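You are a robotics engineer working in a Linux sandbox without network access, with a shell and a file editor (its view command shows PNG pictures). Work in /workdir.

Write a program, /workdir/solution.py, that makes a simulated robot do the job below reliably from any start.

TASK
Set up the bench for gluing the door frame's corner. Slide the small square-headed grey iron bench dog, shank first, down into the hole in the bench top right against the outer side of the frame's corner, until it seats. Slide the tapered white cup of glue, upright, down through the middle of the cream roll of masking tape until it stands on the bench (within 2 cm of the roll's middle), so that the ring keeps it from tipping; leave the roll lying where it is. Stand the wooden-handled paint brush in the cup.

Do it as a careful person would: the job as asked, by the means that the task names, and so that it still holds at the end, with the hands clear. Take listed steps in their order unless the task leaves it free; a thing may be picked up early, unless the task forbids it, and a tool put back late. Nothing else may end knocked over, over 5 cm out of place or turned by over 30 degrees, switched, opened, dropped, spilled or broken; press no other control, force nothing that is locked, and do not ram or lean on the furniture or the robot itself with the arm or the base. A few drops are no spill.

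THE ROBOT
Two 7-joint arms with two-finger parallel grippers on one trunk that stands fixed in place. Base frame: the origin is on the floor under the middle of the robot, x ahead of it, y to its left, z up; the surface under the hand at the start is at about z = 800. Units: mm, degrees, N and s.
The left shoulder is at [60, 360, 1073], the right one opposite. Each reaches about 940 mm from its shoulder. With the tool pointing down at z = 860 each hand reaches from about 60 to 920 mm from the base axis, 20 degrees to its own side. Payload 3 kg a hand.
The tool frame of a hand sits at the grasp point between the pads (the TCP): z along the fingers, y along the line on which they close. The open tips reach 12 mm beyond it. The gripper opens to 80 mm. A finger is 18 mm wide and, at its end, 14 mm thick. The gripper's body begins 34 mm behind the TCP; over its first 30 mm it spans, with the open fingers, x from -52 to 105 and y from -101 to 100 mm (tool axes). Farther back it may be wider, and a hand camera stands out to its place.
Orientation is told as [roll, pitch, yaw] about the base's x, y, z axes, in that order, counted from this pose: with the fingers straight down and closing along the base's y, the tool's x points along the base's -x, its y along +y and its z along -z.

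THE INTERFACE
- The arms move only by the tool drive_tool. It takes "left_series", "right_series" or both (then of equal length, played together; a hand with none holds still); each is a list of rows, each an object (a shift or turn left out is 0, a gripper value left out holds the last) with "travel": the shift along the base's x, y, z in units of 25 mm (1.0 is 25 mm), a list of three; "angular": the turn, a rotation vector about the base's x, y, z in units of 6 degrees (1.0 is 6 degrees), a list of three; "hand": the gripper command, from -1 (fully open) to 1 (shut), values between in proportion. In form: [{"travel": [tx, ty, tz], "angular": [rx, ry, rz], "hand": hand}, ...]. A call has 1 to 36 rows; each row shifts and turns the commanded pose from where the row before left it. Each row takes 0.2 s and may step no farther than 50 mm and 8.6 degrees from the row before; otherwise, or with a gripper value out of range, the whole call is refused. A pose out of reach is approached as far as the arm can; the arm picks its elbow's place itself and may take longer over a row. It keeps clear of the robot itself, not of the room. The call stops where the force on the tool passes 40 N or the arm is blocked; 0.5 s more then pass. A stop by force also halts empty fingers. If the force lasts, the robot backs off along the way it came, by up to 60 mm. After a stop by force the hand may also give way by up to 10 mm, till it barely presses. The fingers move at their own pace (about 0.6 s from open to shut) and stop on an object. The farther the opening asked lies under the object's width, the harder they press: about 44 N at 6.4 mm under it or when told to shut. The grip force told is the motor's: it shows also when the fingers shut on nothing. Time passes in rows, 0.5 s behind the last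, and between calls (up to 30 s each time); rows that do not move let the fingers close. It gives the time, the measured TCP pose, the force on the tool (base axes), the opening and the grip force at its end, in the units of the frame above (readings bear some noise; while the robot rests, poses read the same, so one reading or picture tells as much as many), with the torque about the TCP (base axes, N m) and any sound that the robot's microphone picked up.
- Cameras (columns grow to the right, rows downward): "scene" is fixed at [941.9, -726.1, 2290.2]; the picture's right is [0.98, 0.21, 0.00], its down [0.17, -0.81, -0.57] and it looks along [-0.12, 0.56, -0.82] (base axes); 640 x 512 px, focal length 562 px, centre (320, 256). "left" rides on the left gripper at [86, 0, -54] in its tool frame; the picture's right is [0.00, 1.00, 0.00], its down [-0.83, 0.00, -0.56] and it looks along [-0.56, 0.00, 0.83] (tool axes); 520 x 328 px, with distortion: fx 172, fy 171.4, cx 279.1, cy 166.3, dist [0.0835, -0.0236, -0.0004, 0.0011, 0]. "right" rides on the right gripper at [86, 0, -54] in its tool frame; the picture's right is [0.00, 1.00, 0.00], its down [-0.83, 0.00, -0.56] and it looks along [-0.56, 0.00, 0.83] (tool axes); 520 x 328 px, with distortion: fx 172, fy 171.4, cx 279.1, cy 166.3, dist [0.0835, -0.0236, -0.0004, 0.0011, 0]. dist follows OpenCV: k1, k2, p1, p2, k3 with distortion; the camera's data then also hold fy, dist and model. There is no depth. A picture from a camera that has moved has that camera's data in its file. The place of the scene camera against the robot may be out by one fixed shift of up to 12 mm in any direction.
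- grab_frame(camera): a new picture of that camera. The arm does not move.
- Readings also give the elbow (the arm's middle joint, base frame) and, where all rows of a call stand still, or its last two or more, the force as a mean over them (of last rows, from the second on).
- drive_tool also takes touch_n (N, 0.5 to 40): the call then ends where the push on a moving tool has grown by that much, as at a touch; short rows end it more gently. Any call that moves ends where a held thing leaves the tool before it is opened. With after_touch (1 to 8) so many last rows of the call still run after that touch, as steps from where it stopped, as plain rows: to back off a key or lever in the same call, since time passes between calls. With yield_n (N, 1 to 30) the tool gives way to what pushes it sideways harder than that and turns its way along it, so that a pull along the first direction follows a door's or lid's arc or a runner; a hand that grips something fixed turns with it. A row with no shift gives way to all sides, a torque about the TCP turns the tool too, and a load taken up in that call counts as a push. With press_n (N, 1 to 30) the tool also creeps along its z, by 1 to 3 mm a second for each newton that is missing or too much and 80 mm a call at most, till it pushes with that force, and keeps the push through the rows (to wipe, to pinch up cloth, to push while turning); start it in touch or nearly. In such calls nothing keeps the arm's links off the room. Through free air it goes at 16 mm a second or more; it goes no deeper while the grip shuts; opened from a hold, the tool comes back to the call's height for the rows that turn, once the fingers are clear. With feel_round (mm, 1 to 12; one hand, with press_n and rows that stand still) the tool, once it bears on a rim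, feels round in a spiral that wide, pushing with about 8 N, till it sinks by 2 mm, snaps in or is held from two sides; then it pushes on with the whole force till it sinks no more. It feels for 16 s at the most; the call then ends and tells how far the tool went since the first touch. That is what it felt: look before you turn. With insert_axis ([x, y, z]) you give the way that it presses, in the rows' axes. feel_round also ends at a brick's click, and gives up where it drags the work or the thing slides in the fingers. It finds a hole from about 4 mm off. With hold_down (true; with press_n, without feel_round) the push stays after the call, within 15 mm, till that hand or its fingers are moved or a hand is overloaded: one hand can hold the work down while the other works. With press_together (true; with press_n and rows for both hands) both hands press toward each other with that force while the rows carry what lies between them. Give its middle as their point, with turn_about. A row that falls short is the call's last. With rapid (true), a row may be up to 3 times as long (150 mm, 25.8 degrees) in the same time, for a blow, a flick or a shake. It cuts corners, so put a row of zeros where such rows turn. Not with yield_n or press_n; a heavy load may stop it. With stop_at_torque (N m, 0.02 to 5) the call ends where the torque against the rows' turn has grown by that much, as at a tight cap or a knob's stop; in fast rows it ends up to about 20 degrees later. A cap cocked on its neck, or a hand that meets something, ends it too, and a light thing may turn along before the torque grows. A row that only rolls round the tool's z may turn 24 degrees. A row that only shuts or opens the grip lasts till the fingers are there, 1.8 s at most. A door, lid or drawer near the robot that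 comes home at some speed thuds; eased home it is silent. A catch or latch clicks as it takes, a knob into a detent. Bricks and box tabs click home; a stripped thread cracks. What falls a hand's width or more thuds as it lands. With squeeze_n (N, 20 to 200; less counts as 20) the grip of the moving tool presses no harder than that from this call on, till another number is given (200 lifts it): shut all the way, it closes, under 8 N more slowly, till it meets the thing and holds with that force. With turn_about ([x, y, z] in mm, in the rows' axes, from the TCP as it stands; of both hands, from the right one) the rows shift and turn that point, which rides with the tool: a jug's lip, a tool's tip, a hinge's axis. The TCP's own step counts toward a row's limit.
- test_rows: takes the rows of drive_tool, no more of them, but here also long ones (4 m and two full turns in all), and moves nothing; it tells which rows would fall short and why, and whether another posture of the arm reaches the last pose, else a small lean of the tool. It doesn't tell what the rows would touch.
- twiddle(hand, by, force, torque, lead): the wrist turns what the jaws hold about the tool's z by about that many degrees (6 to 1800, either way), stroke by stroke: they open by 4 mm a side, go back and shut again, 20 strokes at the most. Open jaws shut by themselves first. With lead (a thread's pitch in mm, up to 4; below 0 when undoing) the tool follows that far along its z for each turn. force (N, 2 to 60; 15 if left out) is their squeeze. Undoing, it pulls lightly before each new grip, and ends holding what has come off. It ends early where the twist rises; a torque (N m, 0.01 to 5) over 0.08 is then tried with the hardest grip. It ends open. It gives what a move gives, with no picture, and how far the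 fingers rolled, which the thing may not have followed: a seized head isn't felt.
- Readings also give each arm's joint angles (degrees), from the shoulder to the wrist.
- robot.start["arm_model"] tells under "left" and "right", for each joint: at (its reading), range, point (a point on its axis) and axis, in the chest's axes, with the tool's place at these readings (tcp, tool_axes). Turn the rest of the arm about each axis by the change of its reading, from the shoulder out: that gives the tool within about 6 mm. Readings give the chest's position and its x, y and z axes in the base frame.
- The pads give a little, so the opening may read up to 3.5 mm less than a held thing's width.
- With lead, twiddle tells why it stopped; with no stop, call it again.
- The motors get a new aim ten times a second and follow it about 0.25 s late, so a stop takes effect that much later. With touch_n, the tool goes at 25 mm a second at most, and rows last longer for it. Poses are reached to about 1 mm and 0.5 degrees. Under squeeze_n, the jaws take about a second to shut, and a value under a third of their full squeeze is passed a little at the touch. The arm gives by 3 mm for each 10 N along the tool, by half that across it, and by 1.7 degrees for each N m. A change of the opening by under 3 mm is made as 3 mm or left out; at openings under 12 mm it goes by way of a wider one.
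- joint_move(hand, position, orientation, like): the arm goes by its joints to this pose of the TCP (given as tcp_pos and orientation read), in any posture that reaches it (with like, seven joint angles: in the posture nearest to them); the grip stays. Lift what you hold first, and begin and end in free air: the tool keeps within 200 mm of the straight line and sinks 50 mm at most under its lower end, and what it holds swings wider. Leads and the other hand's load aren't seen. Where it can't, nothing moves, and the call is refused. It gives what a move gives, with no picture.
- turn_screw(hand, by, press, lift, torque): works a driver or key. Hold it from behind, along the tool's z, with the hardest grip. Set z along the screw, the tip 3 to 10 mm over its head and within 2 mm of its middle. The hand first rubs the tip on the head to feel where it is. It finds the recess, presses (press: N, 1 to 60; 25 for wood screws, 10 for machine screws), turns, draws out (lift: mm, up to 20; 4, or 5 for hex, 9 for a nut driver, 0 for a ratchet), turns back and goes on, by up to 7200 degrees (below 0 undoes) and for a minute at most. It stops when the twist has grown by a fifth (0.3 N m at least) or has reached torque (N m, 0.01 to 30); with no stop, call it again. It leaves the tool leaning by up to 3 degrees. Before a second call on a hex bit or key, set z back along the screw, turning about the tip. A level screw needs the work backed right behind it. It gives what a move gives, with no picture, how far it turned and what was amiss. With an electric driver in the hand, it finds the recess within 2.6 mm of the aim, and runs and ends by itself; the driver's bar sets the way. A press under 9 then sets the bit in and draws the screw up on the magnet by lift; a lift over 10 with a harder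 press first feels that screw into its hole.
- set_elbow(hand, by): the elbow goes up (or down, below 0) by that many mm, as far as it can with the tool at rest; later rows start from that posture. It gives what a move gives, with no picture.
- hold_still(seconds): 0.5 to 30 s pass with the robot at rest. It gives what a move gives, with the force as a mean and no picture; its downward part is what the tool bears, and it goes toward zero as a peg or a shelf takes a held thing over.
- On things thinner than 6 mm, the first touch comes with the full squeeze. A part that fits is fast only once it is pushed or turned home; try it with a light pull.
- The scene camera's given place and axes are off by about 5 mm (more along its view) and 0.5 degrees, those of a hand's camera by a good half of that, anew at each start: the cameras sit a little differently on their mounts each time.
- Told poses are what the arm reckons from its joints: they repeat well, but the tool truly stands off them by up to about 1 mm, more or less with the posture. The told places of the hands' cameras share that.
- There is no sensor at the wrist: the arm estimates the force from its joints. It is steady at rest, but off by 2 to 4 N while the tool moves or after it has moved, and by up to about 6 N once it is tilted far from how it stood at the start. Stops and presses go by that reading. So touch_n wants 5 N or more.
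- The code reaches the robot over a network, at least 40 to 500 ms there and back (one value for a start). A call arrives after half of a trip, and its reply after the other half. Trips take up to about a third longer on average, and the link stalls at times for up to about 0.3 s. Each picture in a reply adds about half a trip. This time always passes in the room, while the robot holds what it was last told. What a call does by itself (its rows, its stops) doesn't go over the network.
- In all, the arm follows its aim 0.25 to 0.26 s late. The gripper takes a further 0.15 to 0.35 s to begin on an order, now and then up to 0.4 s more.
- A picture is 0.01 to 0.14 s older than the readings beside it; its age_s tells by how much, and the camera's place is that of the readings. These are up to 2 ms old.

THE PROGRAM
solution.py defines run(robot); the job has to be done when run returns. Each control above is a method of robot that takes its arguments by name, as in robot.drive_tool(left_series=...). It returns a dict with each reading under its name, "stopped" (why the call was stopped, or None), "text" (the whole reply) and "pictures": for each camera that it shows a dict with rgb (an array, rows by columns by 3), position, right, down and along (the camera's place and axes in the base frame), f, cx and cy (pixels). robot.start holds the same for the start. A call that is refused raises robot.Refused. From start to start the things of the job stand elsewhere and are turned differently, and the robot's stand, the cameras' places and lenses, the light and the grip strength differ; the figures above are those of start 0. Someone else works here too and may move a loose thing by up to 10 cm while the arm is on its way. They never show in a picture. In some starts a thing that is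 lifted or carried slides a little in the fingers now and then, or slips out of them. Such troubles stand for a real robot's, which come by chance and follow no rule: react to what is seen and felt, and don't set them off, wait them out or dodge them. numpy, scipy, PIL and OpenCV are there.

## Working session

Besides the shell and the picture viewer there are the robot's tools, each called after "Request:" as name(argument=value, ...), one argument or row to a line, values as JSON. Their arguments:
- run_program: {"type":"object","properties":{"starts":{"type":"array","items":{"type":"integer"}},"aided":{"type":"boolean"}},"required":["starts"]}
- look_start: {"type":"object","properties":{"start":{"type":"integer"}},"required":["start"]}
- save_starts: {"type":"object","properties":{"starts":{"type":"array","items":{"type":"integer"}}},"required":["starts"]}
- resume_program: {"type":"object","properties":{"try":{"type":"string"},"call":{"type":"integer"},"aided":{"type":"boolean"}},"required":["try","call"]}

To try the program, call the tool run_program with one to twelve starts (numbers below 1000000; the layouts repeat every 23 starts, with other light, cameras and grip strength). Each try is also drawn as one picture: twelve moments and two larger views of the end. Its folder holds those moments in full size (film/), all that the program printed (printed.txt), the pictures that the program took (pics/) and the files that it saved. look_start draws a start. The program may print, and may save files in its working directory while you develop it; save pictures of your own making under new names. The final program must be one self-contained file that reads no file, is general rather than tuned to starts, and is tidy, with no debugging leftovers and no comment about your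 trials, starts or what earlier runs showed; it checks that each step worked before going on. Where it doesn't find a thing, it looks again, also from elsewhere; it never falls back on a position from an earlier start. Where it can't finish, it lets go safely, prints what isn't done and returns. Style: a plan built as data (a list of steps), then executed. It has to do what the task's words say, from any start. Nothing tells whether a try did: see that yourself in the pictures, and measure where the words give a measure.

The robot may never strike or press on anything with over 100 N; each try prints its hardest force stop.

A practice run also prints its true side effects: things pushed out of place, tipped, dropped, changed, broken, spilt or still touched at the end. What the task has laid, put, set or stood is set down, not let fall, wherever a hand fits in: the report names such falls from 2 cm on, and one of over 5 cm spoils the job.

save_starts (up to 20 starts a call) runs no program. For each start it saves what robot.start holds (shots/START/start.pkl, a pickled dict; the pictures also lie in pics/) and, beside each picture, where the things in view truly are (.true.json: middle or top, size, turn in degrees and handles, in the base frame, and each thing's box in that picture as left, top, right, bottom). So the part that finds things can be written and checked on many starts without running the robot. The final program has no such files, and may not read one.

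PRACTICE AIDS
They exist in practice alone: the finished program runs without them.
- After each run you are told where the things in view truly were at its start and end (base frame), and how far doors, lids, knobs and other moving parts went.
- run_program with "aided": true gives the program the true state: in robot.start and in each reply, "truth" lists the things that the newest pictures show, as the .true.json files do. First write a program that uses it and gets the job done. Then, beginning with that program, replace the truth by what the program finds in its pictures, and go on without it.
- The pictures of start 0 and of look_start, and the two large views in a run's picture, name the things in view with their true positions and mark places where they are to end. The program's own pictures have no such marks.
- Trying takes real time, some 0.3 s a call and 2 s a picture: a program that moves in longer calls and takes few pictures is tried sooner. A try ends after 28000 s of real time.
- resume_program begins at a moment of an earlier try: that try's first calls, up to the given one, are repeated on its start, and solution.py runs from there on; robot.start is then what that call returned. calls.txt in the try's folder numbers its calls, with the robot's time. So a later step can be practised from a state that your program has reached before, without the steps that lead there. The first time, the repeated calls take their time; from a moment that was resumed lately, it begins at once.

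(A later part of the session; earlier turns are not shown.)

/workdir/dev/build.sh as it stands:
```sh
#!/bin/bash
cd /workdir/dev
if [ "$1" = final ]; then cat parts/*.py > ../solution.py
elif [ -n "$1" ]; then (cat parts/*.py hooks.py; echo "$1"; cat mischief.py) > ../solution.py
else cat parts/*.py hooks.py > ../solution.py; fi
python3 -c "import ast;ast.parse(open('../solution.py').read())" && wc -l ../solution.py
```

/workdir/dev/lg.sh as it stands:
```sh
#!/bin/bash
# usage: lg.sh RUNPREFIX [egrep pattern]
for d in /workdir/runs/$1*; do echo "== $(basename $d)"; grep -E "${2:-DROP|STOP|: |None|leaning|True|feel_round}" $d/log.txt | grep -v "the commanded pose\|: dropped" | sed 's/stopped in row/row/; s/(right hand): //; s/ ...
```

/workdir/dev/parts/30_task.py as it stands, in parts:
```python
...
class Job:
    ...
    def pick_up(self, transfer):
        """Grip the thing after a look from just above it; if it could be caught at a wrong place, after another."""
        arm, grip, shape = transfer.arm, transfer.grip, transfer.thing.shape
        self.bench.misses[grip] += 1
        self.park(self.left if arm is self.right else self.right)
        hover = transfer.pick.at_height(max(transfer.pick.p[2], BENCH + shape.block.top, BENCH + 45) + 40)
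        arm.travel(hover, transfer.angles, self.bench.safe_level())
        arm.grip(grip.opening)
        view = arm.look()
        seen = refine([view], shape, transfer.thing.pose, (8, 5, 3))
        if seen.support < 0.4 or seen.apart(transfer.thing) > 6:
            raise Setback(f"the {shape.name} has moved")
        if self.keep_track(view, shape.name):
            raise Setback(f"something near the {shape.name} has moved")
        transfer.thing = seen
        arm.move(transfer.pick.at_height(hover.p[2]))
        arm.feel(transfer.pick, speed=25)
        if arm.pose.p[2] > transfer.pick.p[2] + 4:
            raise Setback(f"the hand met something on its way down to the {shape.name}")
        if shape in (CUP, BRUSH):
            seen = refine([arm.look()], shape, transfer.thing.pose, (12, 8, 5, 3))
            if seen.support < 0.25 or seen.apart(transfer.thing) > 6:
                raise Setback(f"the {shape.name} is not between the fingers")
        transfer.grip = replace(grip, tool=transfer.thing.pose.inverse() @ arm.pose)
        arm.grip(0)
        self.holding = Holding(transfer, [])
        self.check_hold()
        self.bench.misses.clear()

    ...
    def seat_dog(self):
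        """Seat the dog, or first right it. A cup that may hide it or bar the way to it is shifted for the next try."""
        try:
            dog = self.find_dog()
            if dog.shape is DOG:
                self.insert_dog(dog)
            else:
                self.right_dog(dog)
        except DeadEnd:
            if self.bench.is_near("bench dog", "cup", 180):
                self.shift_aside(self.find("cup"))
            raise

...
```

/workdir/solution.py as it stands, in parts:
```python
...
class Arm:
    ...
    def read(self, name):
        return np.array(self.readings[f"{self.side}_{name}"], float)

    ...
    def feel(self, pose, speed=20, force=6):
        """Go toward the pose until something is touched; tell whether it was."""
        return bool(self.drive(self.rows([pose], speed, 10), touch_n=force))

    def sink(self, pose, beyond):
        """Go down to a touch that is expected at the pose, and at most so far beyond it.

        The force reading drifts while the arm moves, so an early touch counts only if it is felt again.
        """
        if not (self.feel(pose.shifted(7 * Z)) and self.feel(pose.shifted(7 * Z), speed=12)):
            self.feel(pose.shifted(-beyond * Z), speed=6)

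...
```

View /workdir/dev/a.png

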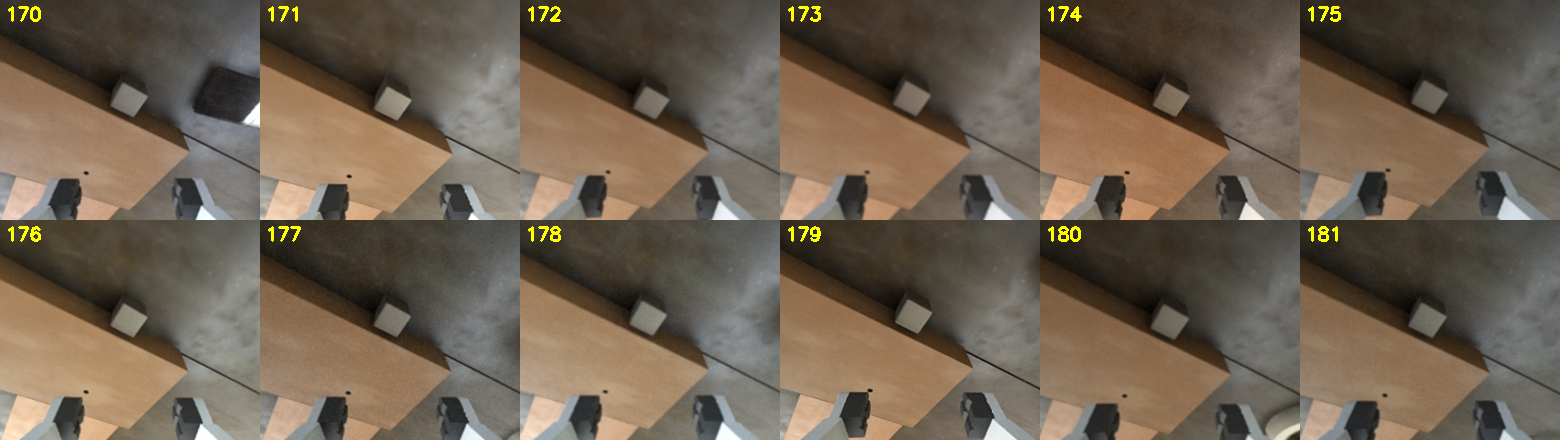

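Request:
run_program(
  starts=[0,1,3,4,5,7,8,9,18,19,20,21],
  aided=true,
)

```text
start 0: the program ran to its end; ended at 477 s after 244 calls; force stops 0; side effects: none; picture: runs/062_start0/film.png
truly, at the start (base frame, mm): iron bench dog middle [454.0, -259.0, 837.0], turned 21.0 degrees; dog hole top [598.0, -80.0, 760.0], turned -90.0 degrees; glue cup middle [455.0, -90.0, 838.0], turned 171.0 degrees; bench end top [1080.0, 550.0, 800.0], turned -90.0 degrees; paint brush middle [452.0, 206.0, 808.0], turned 173.0 degrees; masking tape middle [777.0, 303.0, 812.0], turned -90.0 degrees; tape measure middle [537.0, -440.0, 833.0], turned -90.0 degrees
truly, at the end (base frame, mm): iron bench dog middle [599.0, -80.0, 797.0], turned 91.0 degrees; dog hole top [598.0, -80.0, 760.0], turned -90.0 degrees; glue cup middle [455.0, -90.0, 838.0], turned 171.0 degrees; bench end top [1080.0, 550.0, 800.0], turned -90.0 degrees; paint brush middle [452.0, 206.0, 808.0], turned 173.0 degrees; packing block middle [450.0, 700.0, 820.0], turned -90.0 degrees; packing block middle [300.0, 700.0, 820.0], turned -90.0 degrees; tape measure middle [537.0, -440.0, 833.0], turned -90.0 degrees

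start 1: the program ran to its end; ended at 555 s after 303 calls; force stops 0; side effects: none; picture: runs/062_start1/film.png
truly, at the start (base frame, mm): iron bench dog middle [536.0, -276.0, 837.0], turned -17.0 degrees; dog hole top [598.0, -180.0, 760.0], turned -90.0 degrees; glue cup middle [589.0, 156.0, 838.0], turned 80.0 degrees; bench end top [1080.0, 450.0, 800.0], turned -90.0 degrees; paint brush middle [373.0, -4.0, 808.0], turned 135.0 degrees; tape measure middle [537.0, -540.0, 833.0], turned -90.0 degrees
truly, at the end (base frame, mm): iron bench dog middle [598.0, -181.0, 797.0], turned 0.0 degrees; dog hole top [598.0, -180.0, 760.0], turned -90.0 degrees; glue cup middle [589.0, 156.0, 838.0], turned 80.0 degrees; paint brush middle [373.0, -4.0, 808.0], turned 135.0 degrees; packing block middle [450.0, 600.0, 820.0], turned -90.0 degrees; packing block middle [300.0, 600.0, 820.0], turned -90.0 degrees; tape measure middle [537.0, -540.0, 833.0], turned -90.0 degrees

start 3: the program ran to its end; ended at 418 s after 248 calls; force stops 0; side effects: none; picture: runs/062_start3/film.png
truly, at the start (base frame, mm): iron bench dog middle [462.0, -401.0, 837.0], turned 8.0 degrees; dog hole top [598.0, -80.0, 760.0], turned -90.0 degrees; glue cup middle [403.0, 257.0, 838.0], turned -177.0 degrees; bench end top [1080.0, 550.0, 800.0], turned -90.0 degrees; paint brush middle [272.0, 397.0, 808.0], turned 107.0 degrees
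truly, at the end (base frame, mm): iron bench dog middle [598.0, -80.0, 797.0], turned -180.0 degrees; dog hole top [598.0, -80.0, 760.0], turned -90.0 degrees; glue cup middle [403.0, 257.0, 838.0], turned -177.0 degrees; bench end top [1080.0, 550.0, 800.0], turned -90.0 degrees; paint brush middle [272.0, 397.0, 808.0], turned 107.0 degrees; packing block middle [450.0, 700.0, 820.0], turned -90.0 degrees; packing block middle [300.0, 700.0, 820.0], turned -90.0 degrees; tape measure middle [537.0, -440.0, 833.0], turned -90.0 degrees

start 4: the program ran to its end; ended at 503 s after 293 calls; force stops 0; side effects: none; picture: runs/062_start4/film.png
truly, at the start (base frame, mm): iron bench dog middle [581.0, -384.0, 837.0], turned 48.0 degrees; dog hole top [598.0, -130.0, 760.0], turned -90.0 degrees; glue cup middle [503.0, -155.0, 838.0], turned -85.0 degrees; bench end top [1080.0, 500.0, 800.0], turned -90.0 degrees; paint brush middle [311.0, 230.0, 808.0], turned -151.0 degrees; tape measure middle [537.0, -490.0, 833.0], turned -90.0 degrees; masking tape middle [661.0, 336.0, 812.0], turned -90.0 degrees
truly, at the end (base frame, mm): iron bench dog middle [597.0, -129.0, 797.0], turned 179.0 degrees; dog hole top [598.0, -130.0, 760.0], turned -90.0 degrees; glue cup middle [504.0, -152.0, 838.0], turned -87.0 degrees; bench end top [1080.0, 500.0, 800.0], turned -90.0 degrees; paint brush middle [311.0, 230.0, 808.0], turned -151.0 degrees; packing block middle [450.0, 650.0, 820.0], turned -90.0 degrees; packing block middle [300.0, 650.0, 820.0], turned -90.0 degrees; tape measure middle [537.0, -490.0, 833.0], turned -90.0 degrees

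start 5: the program ran to its end; ended at 592 s after 312 calls; force stops 0; side effects: none; picture: runs/062_start5/film.png
truly, at the start (base frame, mm): iron bench dog middle [462.0, -296.0, 837.0], turned -126.0 degrees; dog hole top [598.0, -130.0, 760.0], turned -90.0 degrees; glue cup middle [450.0, -89.0, 838.0], turned -15.0 degrees; bench end top [1080.0, 500.0, 800.0], turned -90.0 degrees; paint brush middle [462.0, 348.0, 808.0], turned 137.0 degrees; masking tape middle [662.0, 223.0, 812.0], turned -90.0 degrees; tape measure middle [537.0, -490.0, 833.0], turned -90.0 degrees
truly, at the end (base frame, mm): iron bench dog middle [597.0, -130.0, 797.0], turned 89.0 degrees; dog hole top [598.0, -130.0, 760.0], turned -90.0 degrees; glue cup middle [451.0, -89.0, 838.0], turned -16.0 degrees; paint brush middle [462.0, 348.0, 808.0], turned 137.0 degrees; packing block middle [450.0, 650.0, 820.0], turned -90.0 degrees; packing block middle [300.0, 650.0, 820.0], turned -90.0 degrees; tape measure middle [537.0, -490.0, 833.0], turned -90.0 degrees

start 7: the program ran to its end; ended at 467 s after 261 calls; force stops 0; side effects: none; picture: runs/062_start7/film.png
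truly, at the start (base frame, mm): iron bench dog middle [595.0, -357.0, 837.0], turned 180.0 degrees; dog hole top [648.0, -230.0, 760.0], turned -90.0 degrees; glue cup middle [724.0, -19.0, 838.0], turned -21.0 degrees; bench end top [1130.0, 400.0, 800.0], turned -90.0 degrees; paint brush middle [584.0, 92.0, 808.0], turned 118.0 degrees; tape measure middle [587.0, -590.0, 833.0], turned -90.0 degrees; masking tape middle [756.0, 193.0, 812.0], turned -90.0 degrees
truly, at the end (base frame, mm): iron bench dog middle [648.0, -231.0, 797.0], turned 0.0 degrees; dog hole top [648.0, -230.0, 760.0], turned -90.0 degrees; glue cup middle [724.0, -19.0, 838.0], turned -21.0 degrees; bench end top [1130.0, 400.0, 800.0], turned -90.0 degrees; paint brush middle [584.0, 92.0, 808.0], turned 118.0 degrees; packing block middle [350.0, 550.0, 820.0], turned -90.0 degrees; packing block middle [500.0, 550.0, 820.0], turned -90.0 degrees; tape measure middle [587.0, -590.0, 833.0], turned -90.0 degrees

start 8: the program ran to its end; ended at 372 s after 225 calls; force stops 0; side effects: none; picture: runs/062_start8/film.png
truly, at the start (base frame, mm): iron bench dog middle [523.0, -331.0, 837.0], turned -92.0 degrees; dog hole top [598.0, -130.0, 760.0], turned -90.0 degrees; glue cup middle [503.0, -119.0, 838.0], turned 127.0 degrees; bench end top [1080.0, 500.0, 800.0], turned -90.0 degrees; paint brush middle [478.0, 99.0, 808.0], turned 131.0 degrees; tape measure middle [537.0, -490.0, 833.0], turned -90.0 degrees
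truly, at the end (base frame, mm): iron bench dog middle [599.0, -131.0, 797.0], turned 89.0 degrees; dog hole top [598.0, -130.0, 760.0], turned -90.0 degrees; glue cup middle [503.0, -119.0, 838.0], turned 127.0 degrees; bench end top [1080.0, 500.0, 800.0], turned -90.0 degrees; paint brush middle [478.0, 99.0, 808.0], turned 131.0 degrees; packing block middle [450.0, 650.0, 820.0], turned -90.0 degrees; packing block middle [300.0, 650.0, 820.0], turned -90.0 degrees; tape measure middle [537.0, -490.0, 833.0], turned -90.0 degrees

start 9: the program ran to its end; ended at 444 s after 244 calls; force stops 0; side effects: none; picture: runs/062_start9/film.png
truly, at the start (base frame, mm): iron bench dog middle [546.0, -104.0, 837.0], turned -49.0 degrees; dog hole top [648.0, -30.0, 760.0], turned -90.0 degrees; glue cup middle [717.0, 348.0, 838.0], turned 46.0 degrees; bench end top [1130.0, 600.0, 800.0], turned -90.0 degrees; paint brush middle [583.0, 146.0, 808.0], turned -76.0 degrees
truly, at the end (base frame, mm): iron bench dog middle [648.0, -30.0, 797.0], turned 0.0 degrees; dog hole top [648.0, -30.0, 760.0], turned -90.0 degrees; glue cup middle [717.0, 348.0, 838.0], turned 46.0 degrees; bench end top [1130.0, 600.0, 800.0], turned -90.0 degrees; paint brush middle [583.0, 146.0, 808.0], turned -76.0 degrees; packing block middle [350.0, 750.0, 820.0], turned -90.0 degrees; packing block middle [500.0, 750.0, 820.0], turned -90.0 degrees; tape measure middle [587.0, -390.0, 833.0], turned -90.0 degrees

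start 18: the program ran to its end; ended at 374 s after 224 calls; force stops 0; side effects: none; picture: runs/062_start18/film.png
truly, at the start (base frame, mm): iron bench dog middle [473.0, -425.0, 837.0], turned -173.0 degrees; dog hole top [598.0, -80.0, 760.0], turned -90.0 degrees; glue cup middle [479.0, 77.0, 838.0], turned 21.0 degrees; bench end top [1080.0, 550.0, 800.0], turned -90.0 degrees; paint brush middle [679.0, 309.0, 808.0], turned 66.0 degrees; tape measure middle [537.0, -440.0, 833.0], turned -90.0 degrees
truly, at the end (base frame, mm): iron bench dog middle [598.0, -80.0, 797.0], turned -180.0 degrees; dog hole top [598.0, -80.0, 760.0], turned -90.0 degrees; glue cup middle [479.0, 77.0, 838.0], turned 21.0 degrees; bench end top [1080.0, 550.0, 800.0], turned -90.0 degrees; paint brush middle [679.0, 309.0, 808.0], turned 66.0 degrees; packing block middle [450.0, 700.0, 820.0], turned -90.0 degrees; packing block middle [300.0, 700.0, 820.0], turned -90.0 degrees; tape measure middle [537.0, -440.0, 833.0], turned -90.0 degrees

start 19: the program ran to its end; ended at 520 s after 312 calls; force stops 0; side effects: none; picture: runs/062_start19/film.png
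truly, at the start (base frame, mm): iron bench dog middle [550.0, -182.0, 837.0], turned 177.0 degrees; dog hole top [598.0, -80.0, 760.0], turned -90.0 degrees; glue cup middle [445.0, -107.0, 838.0], turned 21.0 degrees; bench end top [1080.0, 550.0, 800.0], turned -90.0 degrees; paint brush middle [583.0, 465.0, 808.0], turned 79.0 degrees; masking tape middle [670.0, 224.0, 812.0], turned -90.0 degrees; tape measure middle [537.0, -440.0, 833.0], turned -90.0 degrees
truly, at the end (base frame, mm): iron bench dog middle [598.0, -80.0, 797.0], turned 0.0 degrees; dog hole top [598.0, -80.0, 760.0], turned -90.0 degrees; glue cup middle [445.0, -107.0, 838.0], turned 21.0 degrees; bench end top [1080.0, 550.0, 800.0], turned -90.0 degrees; paint brush middle [583.0, 465.0, 808.0], turned 79.0 degrees; packing block middle [450.0, 700.0, 820.0], turned -90.0 degrees; packing block middle [300.0, 700.0, 820.0], turned -90.0 degrees; tape measure middle [537.0, -440.0, 833.0], turned -90.0 degrees

start 20: the program ran to its end; ended at 393 s after 224 calls; force stops 0; side effects: none; picture: runs/062_start20/film.png
truly, at the start (base frame, mm): iron bench dog middle [491.0, -450.0, 837.0], turned -99.0 degrees; dog hole top [598.0, -80.0, 760.0], turned -90.0 degrees; glue cup middle [369.0, 165.0, 838.0], turned 86.0 degrees; bench end top [1080.0, 550.0, 800.0], turned -90.0 degrees; paint brush middle [522.0, 442.0, 808.0], turned -29.0 degrees; masking tape middle [745.0, 277.0, 812.0], turned -90.0 degrees
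truly, at the end (base frame, mm): iron bench dog middle [599.0, -80.0, 797.0], turned 0.0 degrees; dog hole top [598.0, -80.0, 760.0], turned -90.0 degrees; glue cup middle [369.0, 165.0, 838.0], turned 86.0 degrees; bench end top [1080.0, 550.0, 800.0], turned -90.0 degrees; paint brush middle [522.0, 442.0, 808.0], turned -29.0 degrees; packing block middle [450.0, 700.0, 820.0], turned -90.0 degrees; packing block middle [300.0, 700.0, 820.0], turned -90.0 degrees; tape measure middle [537.0, -440.0, 833.0], turned -90.0 degrees

start 21: the program ran to its end; ended at 555 s after 333 calls; force stops 0; side effects: none; picture: runs/062_start21/film.png
truly, at the start (base frame, mm): iron bench dog middle [463.0, -179.0, 837.0], turned -3.0 degrees; dog hole top [598.0, -80.0, 760.0], turned -90.0 degrees; glue cup middle [413.0, 278.0, 838.0], turned 66.0 degrees; bench end top [1080.0, 550.0, 800.0], turned -90.0 degrees; paint brush middle [509.0, 450.0, 808.0], turned -120.0 degrees
truly, at the end (base frame, mm): iron bench dog middle [598.0, -80.0, 797.0], turned 89.0 degrees; dog hole top [598.0, -80.0, 760.0], turned -90.0 degrees; glue cup middle [413.0, 278.0, 838.0], turned 66.0 degrees; bench end top [1080.0, 550.0, 800.0], turned -90.0 degrees; paint brush middle [509.0, 450.0, 808.0], turned -120.0 degrees; packing block middle [450.0, 700.0, 820.0], turned -90.0 degrees; packing block middle [300.0, 700.0, 820.0], turned -90.0 degrees; tape measure middle [537.0, -440.0, 833.0], turned -90.0 degrees
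```

```bash
cd /workdir; dev/lg.sh 062 'DROP|force on the tool passed|: |drag|confirm None|leaning|True|feel_round' 110
```

```text
== 062_start0
[151] DROP bench dog row 15 [582.0, -56.0, 814.0] tilt 90 yaw 21.0
seat the bench dog in the hole: the bench dog has moved
[258] DROP bench dog row 16 [500.0, 8.0, 814.0] tilt 90 yaw 33.0
[395] STOP [508.2  29.3 893.2] row 5 the held thing left the tool; the comma
[397] DROP bench dog row 6 [499.0, 57.0, 837.0] tilt 0 yaw 30.0
[471] dog_is_seated True #38
Done: the dog is seated, the cup stands in the roll and the brush in the cup.
== 062_start1
[136] DROP bench dog row 14 [569.0, -66.0, 837.0] tilt 180 yaw -1.0
[275] DROP bench dog row 12 [471.0, -243.0, 814.0] tilt 90 yaw -105.0
[300] confirm None #29
[322] confirm None #33
[407] DROP bench dog row 11 [574.0, -206.0, 814.0] tilt 90 yaw -98.0
[550] dog_is_seated True #53
Done: the dog is seated, the cup stands in the roll and the brush in the cup.
== 062_start18
[130] DROP bench dog row 7 [480.0, -293.0, 814.0] tilt 90 yaw 151.0
[203] DROP bench dog row 10 [484.0, -153.0, 814.0] tilt 90 yaw 180.0
[243] STOP [ 461.1 -154.5  866.4] row 6 the held thing left the tool; the comma
[245] DROP bench dog row 6 [500.0, -140.0, 814.0] tilt 90 yaw -170.0
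[321] STOP [ 464.3 -119.   893.6] row 5 the held thing left the tool; the comma
[369] dog_is_seated True #36
Done: the dog is seated, the cup stands in the roll and the brush in the cup.
== 062_start19
[124] DROP bench dog row 11 [585.0, -142.0, 814.0] tilt 90 yaw 148.0
seat the bench dog in the hole: the bench dog met something on its way down
seat the bench dog in the hole: the bench dog has moved
[299] DROP bench dog row 10 [477.0, 139.0, 814.0] tilt 90 yaw -100.0
[387] DROP bench dog row 5 [601.0, 54.0, 814.0] tilt 90 yaw -52.0
[514] dog_is_seated True #47
Done: the dog is seated, the cup stands in the roll and the brush in the cup.
== 062_start20
[134] DROP bench dog row 9 [551.0, -365.0, 814.0] tilt 90 yaw -7.0
[202] DROP bench dog row 9 [464.0, -318.0, 814.0] tilt 90 yaw 118.0
[283] DROP bench dog row 9 [490.0, -199.0, 814.0] tilt 90 yaw -30.0
[386] dog_is_seated True #36
Done: the dog is seated, the cup stands in the roll and the brush in the cup.
== 062_start21
[124] DROP bench dog row 7 [518.0, -99.0, 814.0] tilt 90 yaw -118.0
[154] DROP bench dog row 15 [449.0, -100.0, 814.0] tilt 90 yaw -122.0
seat the bench dog in the hole: the hand met something on its way down to the bench dog
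[211] STOP [480.4 -32.9 864.5] row 5 the held thing left the tool; the comma
[246] STOP [462.4 -32.9 888.4] row 19 the held thing left the tool; the comm
[286] STOP [488.9  41.1 883.1] row 13 the held thing left the tool; the comm
[363] DROP bench dog row 10 [545.0, -69.0, 814.0] tilt 90 yaw 90.0
[406] STOP [509.5 -80.5 850.6] row 7 the held thing left the tool; the comma
[549] dog_is_seated True #51
Done: the dog is seated, the cup stands in the roll and the brush in the cup.
== 062_start3
[187] DROP bench dog row 16 [500.0, -201.0, 814.0] tilt 90 yaw 21.0
[262] DROP bench dog row 15 [566.0, -53.0, 837.0] tilt 0 yaw -3.0
[304] DROP bench dog row 11 [516.0, -103.0, 814.0] tilt 90 yaw -136.0
[413] dog_is_seated True #42
Done: the dog is seated, the cup stands in the roll and the brush in the cup.
== 062_start4
[119] DROP bench dog row 6 [551.0, -359.0, 814.0] tilt 90 yaw -174.0
[200] DROP bench dog row 17 [448.0, -302.0, 865.0] tilt 43 yaw 164.0
[292] DROP bench dog row 6 [454.0, -176.0, 837.0] tilt 180 yaw -52.0
seat the bench dog in the hole: the bench dog has moved
[479] feel_round [ 599.3 -129.4  826.1]
[498] dog_is_seated True #45
Done: the dog is seated, the cup stands in the roll and the brush in the cup.
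== 062_start5
[141] DROP bench dog row 15 [586.0, -167.0, 814.0] tilt 90 yaw -80.0
[274] DROP bench dog row 15 [570.0, -163.0, 814.0] tilt 90 yaw 47.0
[412] DROP bench dog row 8 [561.0, -95.0, 814.0] tilt 90 yaw 84.0
[572] feel_round [ 598.2 -130.6  825.6]
[587] dog_is_seated True #47
Done: the dog is seated, the cup stands in the roll and the brush in the cup.
== 062_start7
[141] DROP bench dog row 6 [620.0, -271.0, 814.0] tilt 90 yaw 96.0
[209] DROP bench dog row 6 [492.0, -261.0, 814.0] tilt 90 yaw 16.0
seat the bench dog in the hole: the bench dog has moved
[312] DROP bench dog row 15 [641.0, -292.0, 814.0] tilt 90 yaw 7.0
[460] dog_is_seated True #43
Done: the dog is seated, the cup stands in the roll and the brush in the cup.
== 062_start8
[124] DROP bench dog row 4 [553.0, -218.0, 814.0] tilt 90 yaw 39.0
[157] DROP bench dog row 7 [478.0, -282.0, 814.0] tilt 90 yaw -1.0
[236] DROP bench dog row 6 [492.0, -371.0, 837.0] tilt 180 yaw -103.0
[366] dog_is_seated True #35
Done: the dog is seated, the cup stands in the roll and the brush in the cup.
== 062_start9
[148] DROP bench dog row 9 [613.0, -53.0, 814.0] tilt 90 yaw -73.0
[274] DROP bench dog row 9 [543.0, -85.0, 814.0] tilt 90 yaw 17.0
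[369] DROP bench dog row 12 [611.0, -31.0, 837.0] tilt 0 yaw -4.0
[438] dog_is_seated True #40
Done: the dog is seated, the cup stands in the roll and the brush in the cup.
```

```bash
cd /workdir; dev/build.sh 'DROPS={"brush":2}; ROWS=(5,22); CUT=(2,3)'
```

```text
1747 ../solution.py
```

Request:
run_program(
  starts=[1,2,4,6,7,9,10,12,15,17,18,22],
  aided=true,
)

```text
start 1: the program ran to its end; ended at 469 s after 274 calls; force stops 1, the hardest at 40 N; side effects: none; picture: runs/063_start1/film.png
truly, at the start (base frame, mm): iron bench dog middle [536.0, -276.0, 837.0], turned -17.0 degrees; dog hole top [598.0, -180.0, 760.0], turned -90.0 degrees; glue cup middle [589.0, 156.0, 838.0], turned 80.0 degrees; bench end top [1080.0, 450.0, 800.0], turned -90.0 degrees; paint brush middle [373.0, -4.0, 808.0], turned 135.0 degrees; tape measure middle [537.0, -540.0, 833.0], turned -90.0 degrees
truly, at the end (base frame, mm): iron bench dog middle [536.0, -276.0, 837.0], turned -17.0 degrees; glue cup middle [885.0, 210.0, 838.0], turned 80.0 degrees; bench end top [1080.0, 450.0, 800.0], turned -90.0 degrees; paint brush middle [876.0, 241.0, 908.0], turned -73.0 degrees; packing block middle [450.0, 600.0, 820.0], turned -90.0 degrees; packing block middle [300.0, 600.0, 820.0], turned -90.0 degrees; tape measure middle [537.0, -540.0, 833.0], turned -90.0 degrees

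start 2: the program ran to its end; ended at 296 s after 207 calls; force stops 0; side effects: none; picture: runs/063_start2/film.png
truly, at the start (base frame, mm): iron bench dog middle [502.0, -207.0, 837.0], turned -65.0 degrees; dog hole top [598.0, -80.0, 760.0], turned -90.0 degrees; glue cup middle [496.0, 149.0, 838.0], turned -40.0 degrees; bench end top [1080.0, 550.0, 800.0], turned -90.0 degrees; paint brush middle [544.0, 465.0, 808.0], turned 34.0 degrees; tape measure middle [537.0, -440.0, 833.0], turned -90.0 degrees; masking tape middle [690.0, 305.0, 812.0], turned -90.0 degrees
truly, at the end (base frame, mm): iron bench dog middle [502.0, -207.0, 837.0], turned -65.0 degrees; dog hole top [598.0, -80.0, 760.0], turned -90.0 degrees; glue cup middle [691.0, 303.0, 838.0], turned -41.0 degrees; bench end top [1080.0, 550.0, 800.0], turned -90.0 degrees; paint brush middle [686.0, 335.0, 908.0], turned -82.0 degrees; packing block middle [450.0, 700.0, 820.0], turned -90.0 degrees; packing block middle [300.0, 700.0, 820.0], turned -90.0 degrees; tape measure middle [537.0, -440.0, 833.0], turned -90.0 degrees

start 4: the program ran to its end; ended at 334 s after 235 calls; force stops 0; side effects: none; picture: runs/063_start4/film.png
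truly, at the start (base frame, mm): iron bench dog middle [581.0, -384.0, 837.0], turned 48.0 degrees; dog hole top [598.0, -130.0, 760.0], turned -90.0 degrees; glue cup middle [503.0, -155.0, 838.0], turned -85.0 degrees; bench end top [1080.0, 500.0, 800.0], turned -90.0 degrees; paint brush middle [311.0, 230.0, 808.0], turned -151.0 degrees; tape measure middle [537.0, -490.0, 833.0], turned -90.0 degrees; masking tape middle [661.0, 336.0, 812.0], turned -90.0 degrees
truly, at the end (base frame, mm): iron bench dog middle [581.0, -384.0, 837.0], turned 48.0 degrees; dog hole top [598.0, -130.0, 760.0], turned -90.0 degrees; glue cup middle [662.0, 337.0, 838.0], turned -84.0 degrees; bench end top [1080.0, 500.0, 800.0], turned -90.0 degrees; paint brush middle [642.0, 362.0, 908.0], turned -50.0 degrees; packing block middle [450.0, 650.0, 820.0], turned -90.0 degrees; packing block middle [300.0, 650.0, 820.0], turned -90.0 degrees; tape measure middle [537.0, -490.0, 833.0], turned -90.0 degrees

start 6: the program ran to its end; ended at 349 s after 237 calls; force stops 0; side effects: none; picture: runs/063_start6/film.png
truly, at the start (base frame, mm): iron bench dog middle [616.0, -268.0, 837.0], turned -56.0 degrees; dog hole top [648.0, -30.0, 760.0], turned -90.0 degrees; glue cup middle [332.0, 148.0, 838.0], turned 161.0 degrees; bench end top [1130.0, 600.0, 800.0], turned -90.0 degrees; paint brush middle [544.0, 430.0, 808.0], turned 109.0 degrees; tape measure middle [587.0, -390.0, 833.0], turned -90.0 degrees
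truly, at the end (base frame, mm): iron bench dog middle [616.0, -268.0, 837.0], turned -56.0 degrees; dog hole top [648.0, -30.0, 760.0], turned -90.0 degrees; glue cup middle [960.0, 260.0, 838.0], turned -80.0 degrees; bench end top [1130.0, 600.0, 800.0], turned -90.0 degrees; paint brush middle [937.0, 282.0, 908.0], turned -43.0 degrees; packing block middle [350.0, 750.0, 820.0], turned -90.0 degrees; packing block middle [500.0, 750.0, 820.0], turned -90.0 degrees; tape measure middle [587.0, -390.0, 833.0], turned -90.0 degrees

start 7: the program ran to its end; ended at 371 s after 231 calls; force stops 0; side effects: none; picture: runs/063_start7/film.png
truly, at the start (base frame, mm): iron bench dog middle [595.0, -357.0, 837.0], turned 180.0 degrees; dog hole top [648.0, -230.0, 760.0], turned -90.0 degrees; glue cup middle [724.0, -19.0, 838.0], turned -21.0 degrees; bench end top [1130.0, 400.0, 800.0], turned -90.0 degrees; paint brush middle [584.0, 92.0, 808.0], turned 118.0 degrees; tape measure middle [587.0, -590.0, 833.0], turned -90.0 degrees; masking tape middle [756.0, 193.0, 812.0], turned -90.0 degrees
truly, at the end (base frame, mm): iron bench dog middle [595.0, -357.0, 837.0], turned 180.0 degrees; dog hole top [648.0, -230.0, 760.0], turned -90.0 degrees; glue cup middle [755.0, 193.0, 838.0], turned -21.0 degrees; bench end top [1130.0, 400.0, 800.0], turned -90.0 degrees; paint brush middle [737.0, 219.0, 908.0], turned -56.0 degrees; packing block middle [350.0, 550.0, 820.0], turned -90.0 degrees; packing block middle [500.0, 550.0, 820.0], turned -90.0 degrees; tape measure middle [587.0, -590.0, 833.0], turned -90.0 degrees

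start 9: the program ran to its end; ended at 358 s after 213 calls; force stops 0; side effects: none; picture: runs/063_start9/film.png
truly, at the start (base frame, mm): iron bench dog middle [546.0, -104.0, 837.0], turned -49.0 degrees; dog hole top [648.0, -30.0, 760.0], turned -90.0 degrees; glue cup middle [717.0, 348.0, 838.0], turned 46.0 degrees; bench end top [1130.0, 600.0, 800.0], turned -90.0 degrees; paint brush middle [583.0, 146.0, 808.0], turned -76.0 degrees
truly, at the end (base frame, mm): iron bench dog middle [546.0, -104.0, 837.0], turned -49.0 degrees; dog hole top [648.0, -30.0, 760.0], turned -90.0 degrees; glue cup middle [843.0, 448.0, 838.0], turned 45.0 degrees; bench end top [1130.0, 600.0, 800.0], turned -90.0 degrees; paint brush middle [839.0, 416.0, 908.0], turned 82.0 degrees; packing block middle [350.0, 750.0, 820.0], turned -90.0 degrees; packing block middle [500.0, 750.0, 820.0], turned -90.0 degrees; tape measure middle [587.0, -390.0, 833.0], turned -90.0 degrees

start 10: the program ran to its end; ended at 410 s after 236 calls; force stops 0; side effects: none; picture: runs/063_start10/film.png
truly, at the start (base frame, mm): iron bench dog middle [580.0, 14.0, 837.0], turned 87.0 degrees; dog hole top [598.0, 120.0, 760.0], turned -90.0 degrees; glue cup middle [480.0, 347.0, 838.0], turned 102.0 degrees; bench end top [1080.0, 750.0, 800.0], turned -90.0 degrees; paint brush middle [513.0, 513.0, 808.0], turned 145.0 degrees; tape measure middle [537.0, -240.0, 833.0], turned -90.0 degrees
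truly, at the end (base frame, mm): iron bench dog middle [580.0, 14.0, 837.0], turned 87.0 degrees; dog hole top [598.0, 120.0, 760.0], turned -90.0 degrees; glue cup middle [879.0, 498.0, 838.0], turned 73.0 degrees; bench end top [1080.0, 750.0, 800.0], turned -90.0 degrees; paint brush middle [862.0, 525.0, 908.0], turned -58.0 degrees; packing block middle [450.0, 900.0, 820.0], turned -90.0 degrees; packing block middle [300.0, 900.0, 820.0], turned -90.0 degrees

start 12: the program ran to its end; ended at 365 s after 239 calls; force stops 0; side effects: none; picture: runs/063_start12/film.png
truly, at the start (base frame, mm): iron bench dog middle [504.0, -441.0, 837.0], turned 140.0 degrees; dog hole top [598.0, -180.0, 760.0], turned -90.0 degrees; glue cup middle [416.0, -33.0, 838.0], turned -162.0 degrees; bench end top [1080.0, 450.0, 800.0], turned -90.0 degrees; paint brush middle [418.0, 150.0, 808.0], turned 64.0 degrees; masking tape middle [759.0, 388.0, 812.0], turned -90.0 degrees
truly, at the end (base frame, mm): iron bench dog middle [504.0, -441.0, 837.0], turned 140.0 degrees; dog hole top [598.0, -180.0, 760.0], turned -90.0 degrees; glue cup middle [761.0, 388.0, 838.0], turned -162.0 degrees; bench end top [1080.0, 450.0, 800.0], turned -90.0 degrees; paint brush middle [746.0, 416.0, 908.0], turned -62.0 degrees; packing block middle [450.0, 600.0, 820.0], turned -90.0 degrees; packing block middle [300.0, 600.0, 820.0], turned -90.0 degrees; tape measure middle [537.0, -540.0, 833.0], turned -90.0 degrees

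start 15: the program ran to its end; ended at 347 s after 251 calls; force stops 0; side effects: none; picture: runs/063_start15/film.png
truly, at the start (base frame, mm): iron bench dog middle [535.0, -256.0, 837.0], turned 30.0 degrees; dog hole top [648.0, -130.0, 760.0], turned -90.0 degrees; glue cup middle [387.0, 96.0, 838.0], turned 97.0 degrees; bench end top [1130.0, 500.0, 800.0], turned -90.0 degrees; paint brush middle [606.0, 337.0, 808.0], turned -82.0 degrees
truly, at the end (base frame, mm): iron bench dog middle [535.0, -256.0, 837.0], turned 30.0 degrees; dog hole top [648.0, -130.0, 760.0], turned -90.0 degrees; glue cup middle [810.0, 423.0, 838.0], turned 95.0 degrees; bench end top [1130.0, 500.0, 800.0], turned -90.0 degrees; paint brush middle [790.0, 447.0, 908.0], turned -50.0 degrees; packing block middle [350.0, 650.0, 820.0], turned -90.0 degrees; packing block middle [500.0, 650.0, 820.0], turned -90.0 degrees; tape measure middle [587.0, -490.0, 833.0], turned -90.0 degrees

start 17: the program ran to its end; ended at 337 s after 214 calls; force stops 0; side effects: none; picture: runs/063_start17/film.png
truly, at the start (base frame, mm): iron bench dog middle [526.0, -299.0, 837.0], turned 176.0 degrees; dog hole top [648.0, -130.0, 760.0], turned -90.0 degrees; glue cup middle [573.0, 83.0, 838.0], turned 128.0 degrees; bench end top [1130.0, 500.0, 800.0], turned -90.0 degrees; paint brush middle [611.0, 279.0, 808.0], turned 85.0 degrees; tape measure middle [587.0, -490.0, 833.0], turned -90.0 degrees; masking tape middle [728.0, 313.0, 812.0], turned -90.0 degrees
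truly, at the end (base frame, mm): iron bench dog middle [526.0, -299.0, 837.0], turned 176.0 degrees; dog hole top [648.0, -130.0, 760.0], turned -90.0 degrees; glue cup middle [730.0, 310.0, 838.0], turned 125.0 degrees; bench end top [1130.0, 500.0, 800.0], turned -90.0 degrees; paint brush middle [735.0, 342.0, 908.0], turned -99.0 degrees; packing block middle [350.0, 650.0, 820.0], turned -90.0 degrees; packing block middle [500.0, 650.0, 820.0], turned -90.0 degrees; tape measure middle [587.0, -490.0, 833.0], turned -90.0 degrees

start 18: the program ran to its end; ended at 364 s after 238 calls; force stops 0; side effects: none; picture: runs/063_start18/film.png
truly, at the start (base frame, mm): iron bench dog middle [473.0, -425.0, 837.0], turned -173.0 degrees; dog hole top [598.0, -80.0, 760.0], turned -90.0 degrees; glue cup middle [479.0, 77.0, 838.0], turned 21.0 degrees; bench end top [1080.0, 550.0, 800.0], turned -90.0 degrees; paint brush middle [679.0, 309.0, 808.0], turned 66.0 degrees; tape measure middle [537.0, -440.0, 833.0], turned -90.0 degrees
truly, at the end (base frame, mm): iron bench dog middle [473.0, -425.0, 837.0], turned -173.0 degrees; dog hole top [598.0, -80.0, 760.0], turned -90.0 degrees; glue cup middle [883.0, 262.0, 838.0], turned 20.0 degrees; bench end top [1080.0, 550.0, 800.0], turned -90.0 degrees; paint brush middle [865.0, 288.0, 908.0], turned -57.0 degrees; packing block middle [450.0, 700.0, 820.0], turned -90.0 degrees; packing block middle [300.0, 700.0, 820.0], turned -90.0 degrees; tape measure middle [537.0, -440.0, 833.0], turned -90.0 degrees

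start 22: the program ran to its end; ended at 378 s after 261 calls; force stops 0; side effects: none; picture: runs/063_start22/film.png
truly, at the start (base frame, mm): iron bench dog middle [567.0, -391.0, 837.0], turned 83.0 degrees; dog hole top [598.0, -180.0, 760.0], turned -90.0 degrees; glue cup middle [723.0, 125.0, 838.0], turned 121.0 degrees; bench end top [1080.0, 450.0, 800.0], turned -90.0 degrees; paint brush middle [281.0, 110.0, 808.0], turned -55.0 degrees; tape measure middle [537.0, -540.0, 833.0], turned -90.0 degrees; masking tape middle [677.0, 393.0, 812.0], turned -90.0 degrees
truly, at the end (base frame, mm): iron bench dog middle [567.0, -391.0, 837.0], turned 83.0 degrees; dog hole top [598.0, -180.0, 760.0], turned -90.0 degrees; glue cup middle [680.0, 392.0, 838.0], turned 121.0 degrees; bench end top [1080.0, 450.0, 800.0], turned -90.0 degrees; paint brush middle [671.0, 362.0, 908.0], turned 75.0 degrees; packing block middle [450.0, 600.0, 820.0], turned -90.0 degrees; packing block middle [300.0, 600.0, 820.0], turned -90.0 degrees; tape measure middle [537.0, -540.0, 833.0], turned -90.0 degrees
```

```bash
cd /workdir; dev/lg.sh 063 'DROP|force on the tool passed|: |drag|confirm None|leaning|brush_stands True' 110 | grep -v "held thing left"
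```

```text
== 063_start1
[208] DROP brush row 5 [411.0, 23.0, 808.0] tilt 0 yaw 134.0
[258] DROP brush row 21 [826.0, 74.0, 808.0] tilt 0 yaw 137.0
stand the brush in the cup: the hand met something on its way down to the brush
[368] STOP [466.7 168.2 814.9] row 9 the force on the tool passed its limit a
[457] brush score: 0.76 [[648.0, 122.0, 1119.0], [649.0, 302.0, 1121.0]] #53
[464] brush_stands True #56
Done: the dog is seated, the cup stands in the roll and the brush in the cup.
== 063_start10
[204] DROP brush row 15 [725.0, 556.0, 808.0] tilt 0 yaw 145.0
[246] DROP brush row 20 [900.0, 356.0, 808.0] tilt 0 yaw -180.0
[398] brush score: 0.68 [[649.0, 409.0, 1110.0], [649.0, 589.0, 1110.0]] #48
[405] brush_stands True #51
Done: the dog is seated, the cup stands in the roll and the brush in the cup.
== 063_start12
[192] DROP brush row 11 [541.0, 177.0, 808.0] tilt 0 yaw 79.0
[241] DROP brush row 7 [558.0, 227.0, 808.0] tilt 0 yaw 88.0
stand the brush in the cup: the brush has moved
[355] brush score: 0.78 [[527.0, 295.0, 1111.0], [527.0, 476.0, 1111.0]] #49
[362] brush_stands True #52
Done: the dog is seated, the cup stands in the roll and the brush in the cup.
== 063_start15
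[175] DROP brush row 6 [647.0, 287.0, 808.0] tilt 0 yaw -92.0
[225] DROP brush row 11 [649.0, 472.0, 808.0] tilt 0 yaw -108.0
stand the brush in the cup: the brush is not between the fingers
[338] brush score: 0.79 [[576.0, 332.0, 1114.0], [576.0, 514.0, 1112.0]] #51
[344] brush_stands True #54
Done: the dog is seated, the cup stands in the roll and the brush in the cup.
== 063_start17
[194] DROP brush row 21 [594.0, 280.0, 808.0] tilt 0 yaw 75.0
[240] DROP brush row 8 [579.0, 355.0, 808.0] tilt 0 yaw 80.0
[326] brush score: 0.64 [[497.0, 220.0, 1115.0], [496.0, 399.0, 1113.0]] #44
[332] brush_stands True #47
Done: the dog is seated, the cup stands in the roll and the brush in the cup.
== 063_start18
[191] DROP brush row 5 [696.0, 329.0, 808.0] tilt 0 yaw 75.0
stand the brush in the cup: the brush has moved
[266] DROP brush row 14 [715.0, 329.0, 808.0] tilt 0 yaw 93.0
[352] brush score: 0.76 [[653.0, 176.0, 1111.0], [654.0, 356.0, 1112.0]] #49
[358] brush_stands True #52
Done: the dog is seated, the cup stands in the roll and the brush in the cup.
== 063_start2
[172] DROP brush row 5 [572.0, 473.0, 808.0] tilt 0 yaw 44.0
[213] DROP brush row 10 [639.0, 463.0, 808.0] tilt 0 yaw 69.0
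[286] brush score: 0.78 [[458.0, 219.0, 1108.0], [458.0, 397.0, 1109.0]] #42
[292] brush_stands True #45
Done: the dog is seated, the cup stands in the roll and the brush in the cup.
== 063_start22
[156] confirm None #22
[170] confirm None #26
[242] DROP brush row 15 [469.0, 108.0, 808.0] tilt 0 yaw -53.0
[290] DROP brush row 10 [468.0, 156.0, 808.0] tilt 179 yaw -104.0
[368] brush score: 0.69 [[453.0, 306.0, 1113.0], [452.0, 486.0, 1112.0]] #54
[374] brush_stands True #57
Done: the dog is seated, the cup stands in the roll and the brush in the cup.
== 063_start4
stand the brush in the cup: the brush has moved
[215] DROP brush row 12 [451.0, 275.0, 808.0] tilt 0 yaw 164.0
[252] DROP brush row 7 [466.0, 360.0, 808.0] tilt 0 yaw 160.0
[324] brush score: 0.78 [[430.0, 247.0, 1112.0], [431.0, 428.0, 1112.0]] #47
[330] brush_stands True #50
Done: the dog is seated, the cup stands in the roll and the brush in the cup.
== 063_start6
stand the brush in the cup: the brush has moved
[226] DROP brush row 11 [724.0, 420.0, 808.0] tilt 0 yaw 126.0
[264] DROP brush row 8 [774.0, 373.0, 808.0] tilt 0 yaw 137.0
[339] brush score: 0.70 [[732.0, 171.0, 1112.0], [732.0, 352.0, 1112.0]] #47
[345] brush_stands True #50
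Done: the dog is seated, the cup stands in the roll and the brush in the cup.
== 063_start7
stand the brush in the cup: the brush has moved
[232] DROP brush row 5 [547.0, 229.0, 808.0] tilt 0 yaw 123.0
[275] DROP brush row 6 [580.0, 286.0, 808.0] tilt 0 yaw 124.0
[360] brush score: 0.81 [[524.0, 103.0, 1112.0], [524.0, 283.0, 1113.0]] #47
[367] brush_stands True #50
Done: the dog is seated, the cup stands in the roll and the brush in the cup.
== 063_start9
[206] DROP brush row 13 [715.0, 288.0, 808.0] tilt 0 yaw -103.0
[255] DROP brush row 6 [691.0, 364.0, 808.0] tilt 0 yaw -102.0
[346] brush score: 0.72 [[615.0, 355.0, 1110.0], [616.0, 533.0, 1110.0]] #42
[354] brush_stands True #45
Done: the dog is seated, the cup stands in the roll and the brush in the cup.
```

```bash
cd /workdir; sed -n '/DROP brush row 21/,$p' runs/063_start1/log.txt | cut -c1-190 | head -24; grep -h "force on the tool passed" runs/0[234]*/log.txt runs/06*/log.txt | cut -c1-60 | head -40; grep -l "met something on its way down to the" runs/*/printed.txt runs/*/log.txt | wc -l
```

```text
[258] DROP brush row 21 [826.0, 74.0, 808.0] tilt 0 yaw 137.0
stand the brush in the cup: dropped
[262] brush_stands False #30
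[274] cup_stands True #32
[286] confirm BRUSH [824.9  73.9] yaw 137 sup 0.97 err [-1.1 -0.1] #34
[286] plan None 1.5s
[286] plan left grip 6 yaw 137 swing 0 tip 0 to [490.   43.9 800. ] q [ 16.  64.   6.  55.  -6.  61. -21.] 6.8s
stand the brush in the cup: the hand met something on its way down to the brush
[310] brush_stands False #35
[321] cup_stands True #37
[330] confirm BRUSH [825.   73.9] yaw 137 sup 0.83 err [-1.  -0.1] #39
[330] plan None 1.4s
[330] plan left grip 13 yaw 137 swing -30 tip 0 to [490.   88.9 800. ] q [  9.  53.  12.  86.   7.  20. -35.] 5.9s
[355] picked w 50.4 f 42 sup 0.92 held err [-1.7  1.3  0.6] tilt 0 #41
[362] carried held err [-1.1  1.6 -0.1] tilt 0 [-49.  27.  61. 155. -20.   1. -47.]
[368] STOP [466.7 168.2 814.9] stopped in row 9 (left hand): the force on the tool passed its limit a
[368] lowered dz -0.1 [-0.1  1.6  0.7] held err [-1.3  1.4  0.6] tilt 0
[371] brush_stands False #41
[383] cup_stands True #43
[393] confirm BRUSH [479.6 125.7] yaw 108 sup 0.97 err [-0.4 -0.3] #45
[393] plan left grip 0 yaw 108 swing 0 tip 90 to [883.8 210.  807. ] q [ 19.  25.  14. 125. -22.  44. -21.] 0.1s
[410] picked w 22.7 f 42 sup 1.00 held err [-0.4 -0.1  0.4] tilt 0 #47
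[418] carried held err [-0.2 -0.  -0.3] tilt 90 [ -10.   53.   16.   62.   70.   63. -108.]
[419] regarded held err [-1.  -0.6 -0.7] tilt 90 #48
[368] STOP [466.7 168.2 814.9] stopped in row 9 (left hand):
19
```

```bash
cd /workdir; python3 - <<'E'
p='dev/parts/30_task.py'; s=open(p).read()
s=s.replace("        arm.feel(transfer.pick, speed=25)\n","        arm.sink(transfer.pick, 0)\n")
s=s.replace('''        """Seat the dog, or first right it. A cup that may hide it or bar the way to it is shifted for the next try."""''','''        """Seat the dog, or first right it. If the cup may hide it or bar the way, that is shifted for the next try."""''')
open(p,'w').write(s)
E
dev/build.sh final; awk 'length>120' solution.py; cp solution.py dev/final_064.py
```

```text
1548 ../solution.py
```

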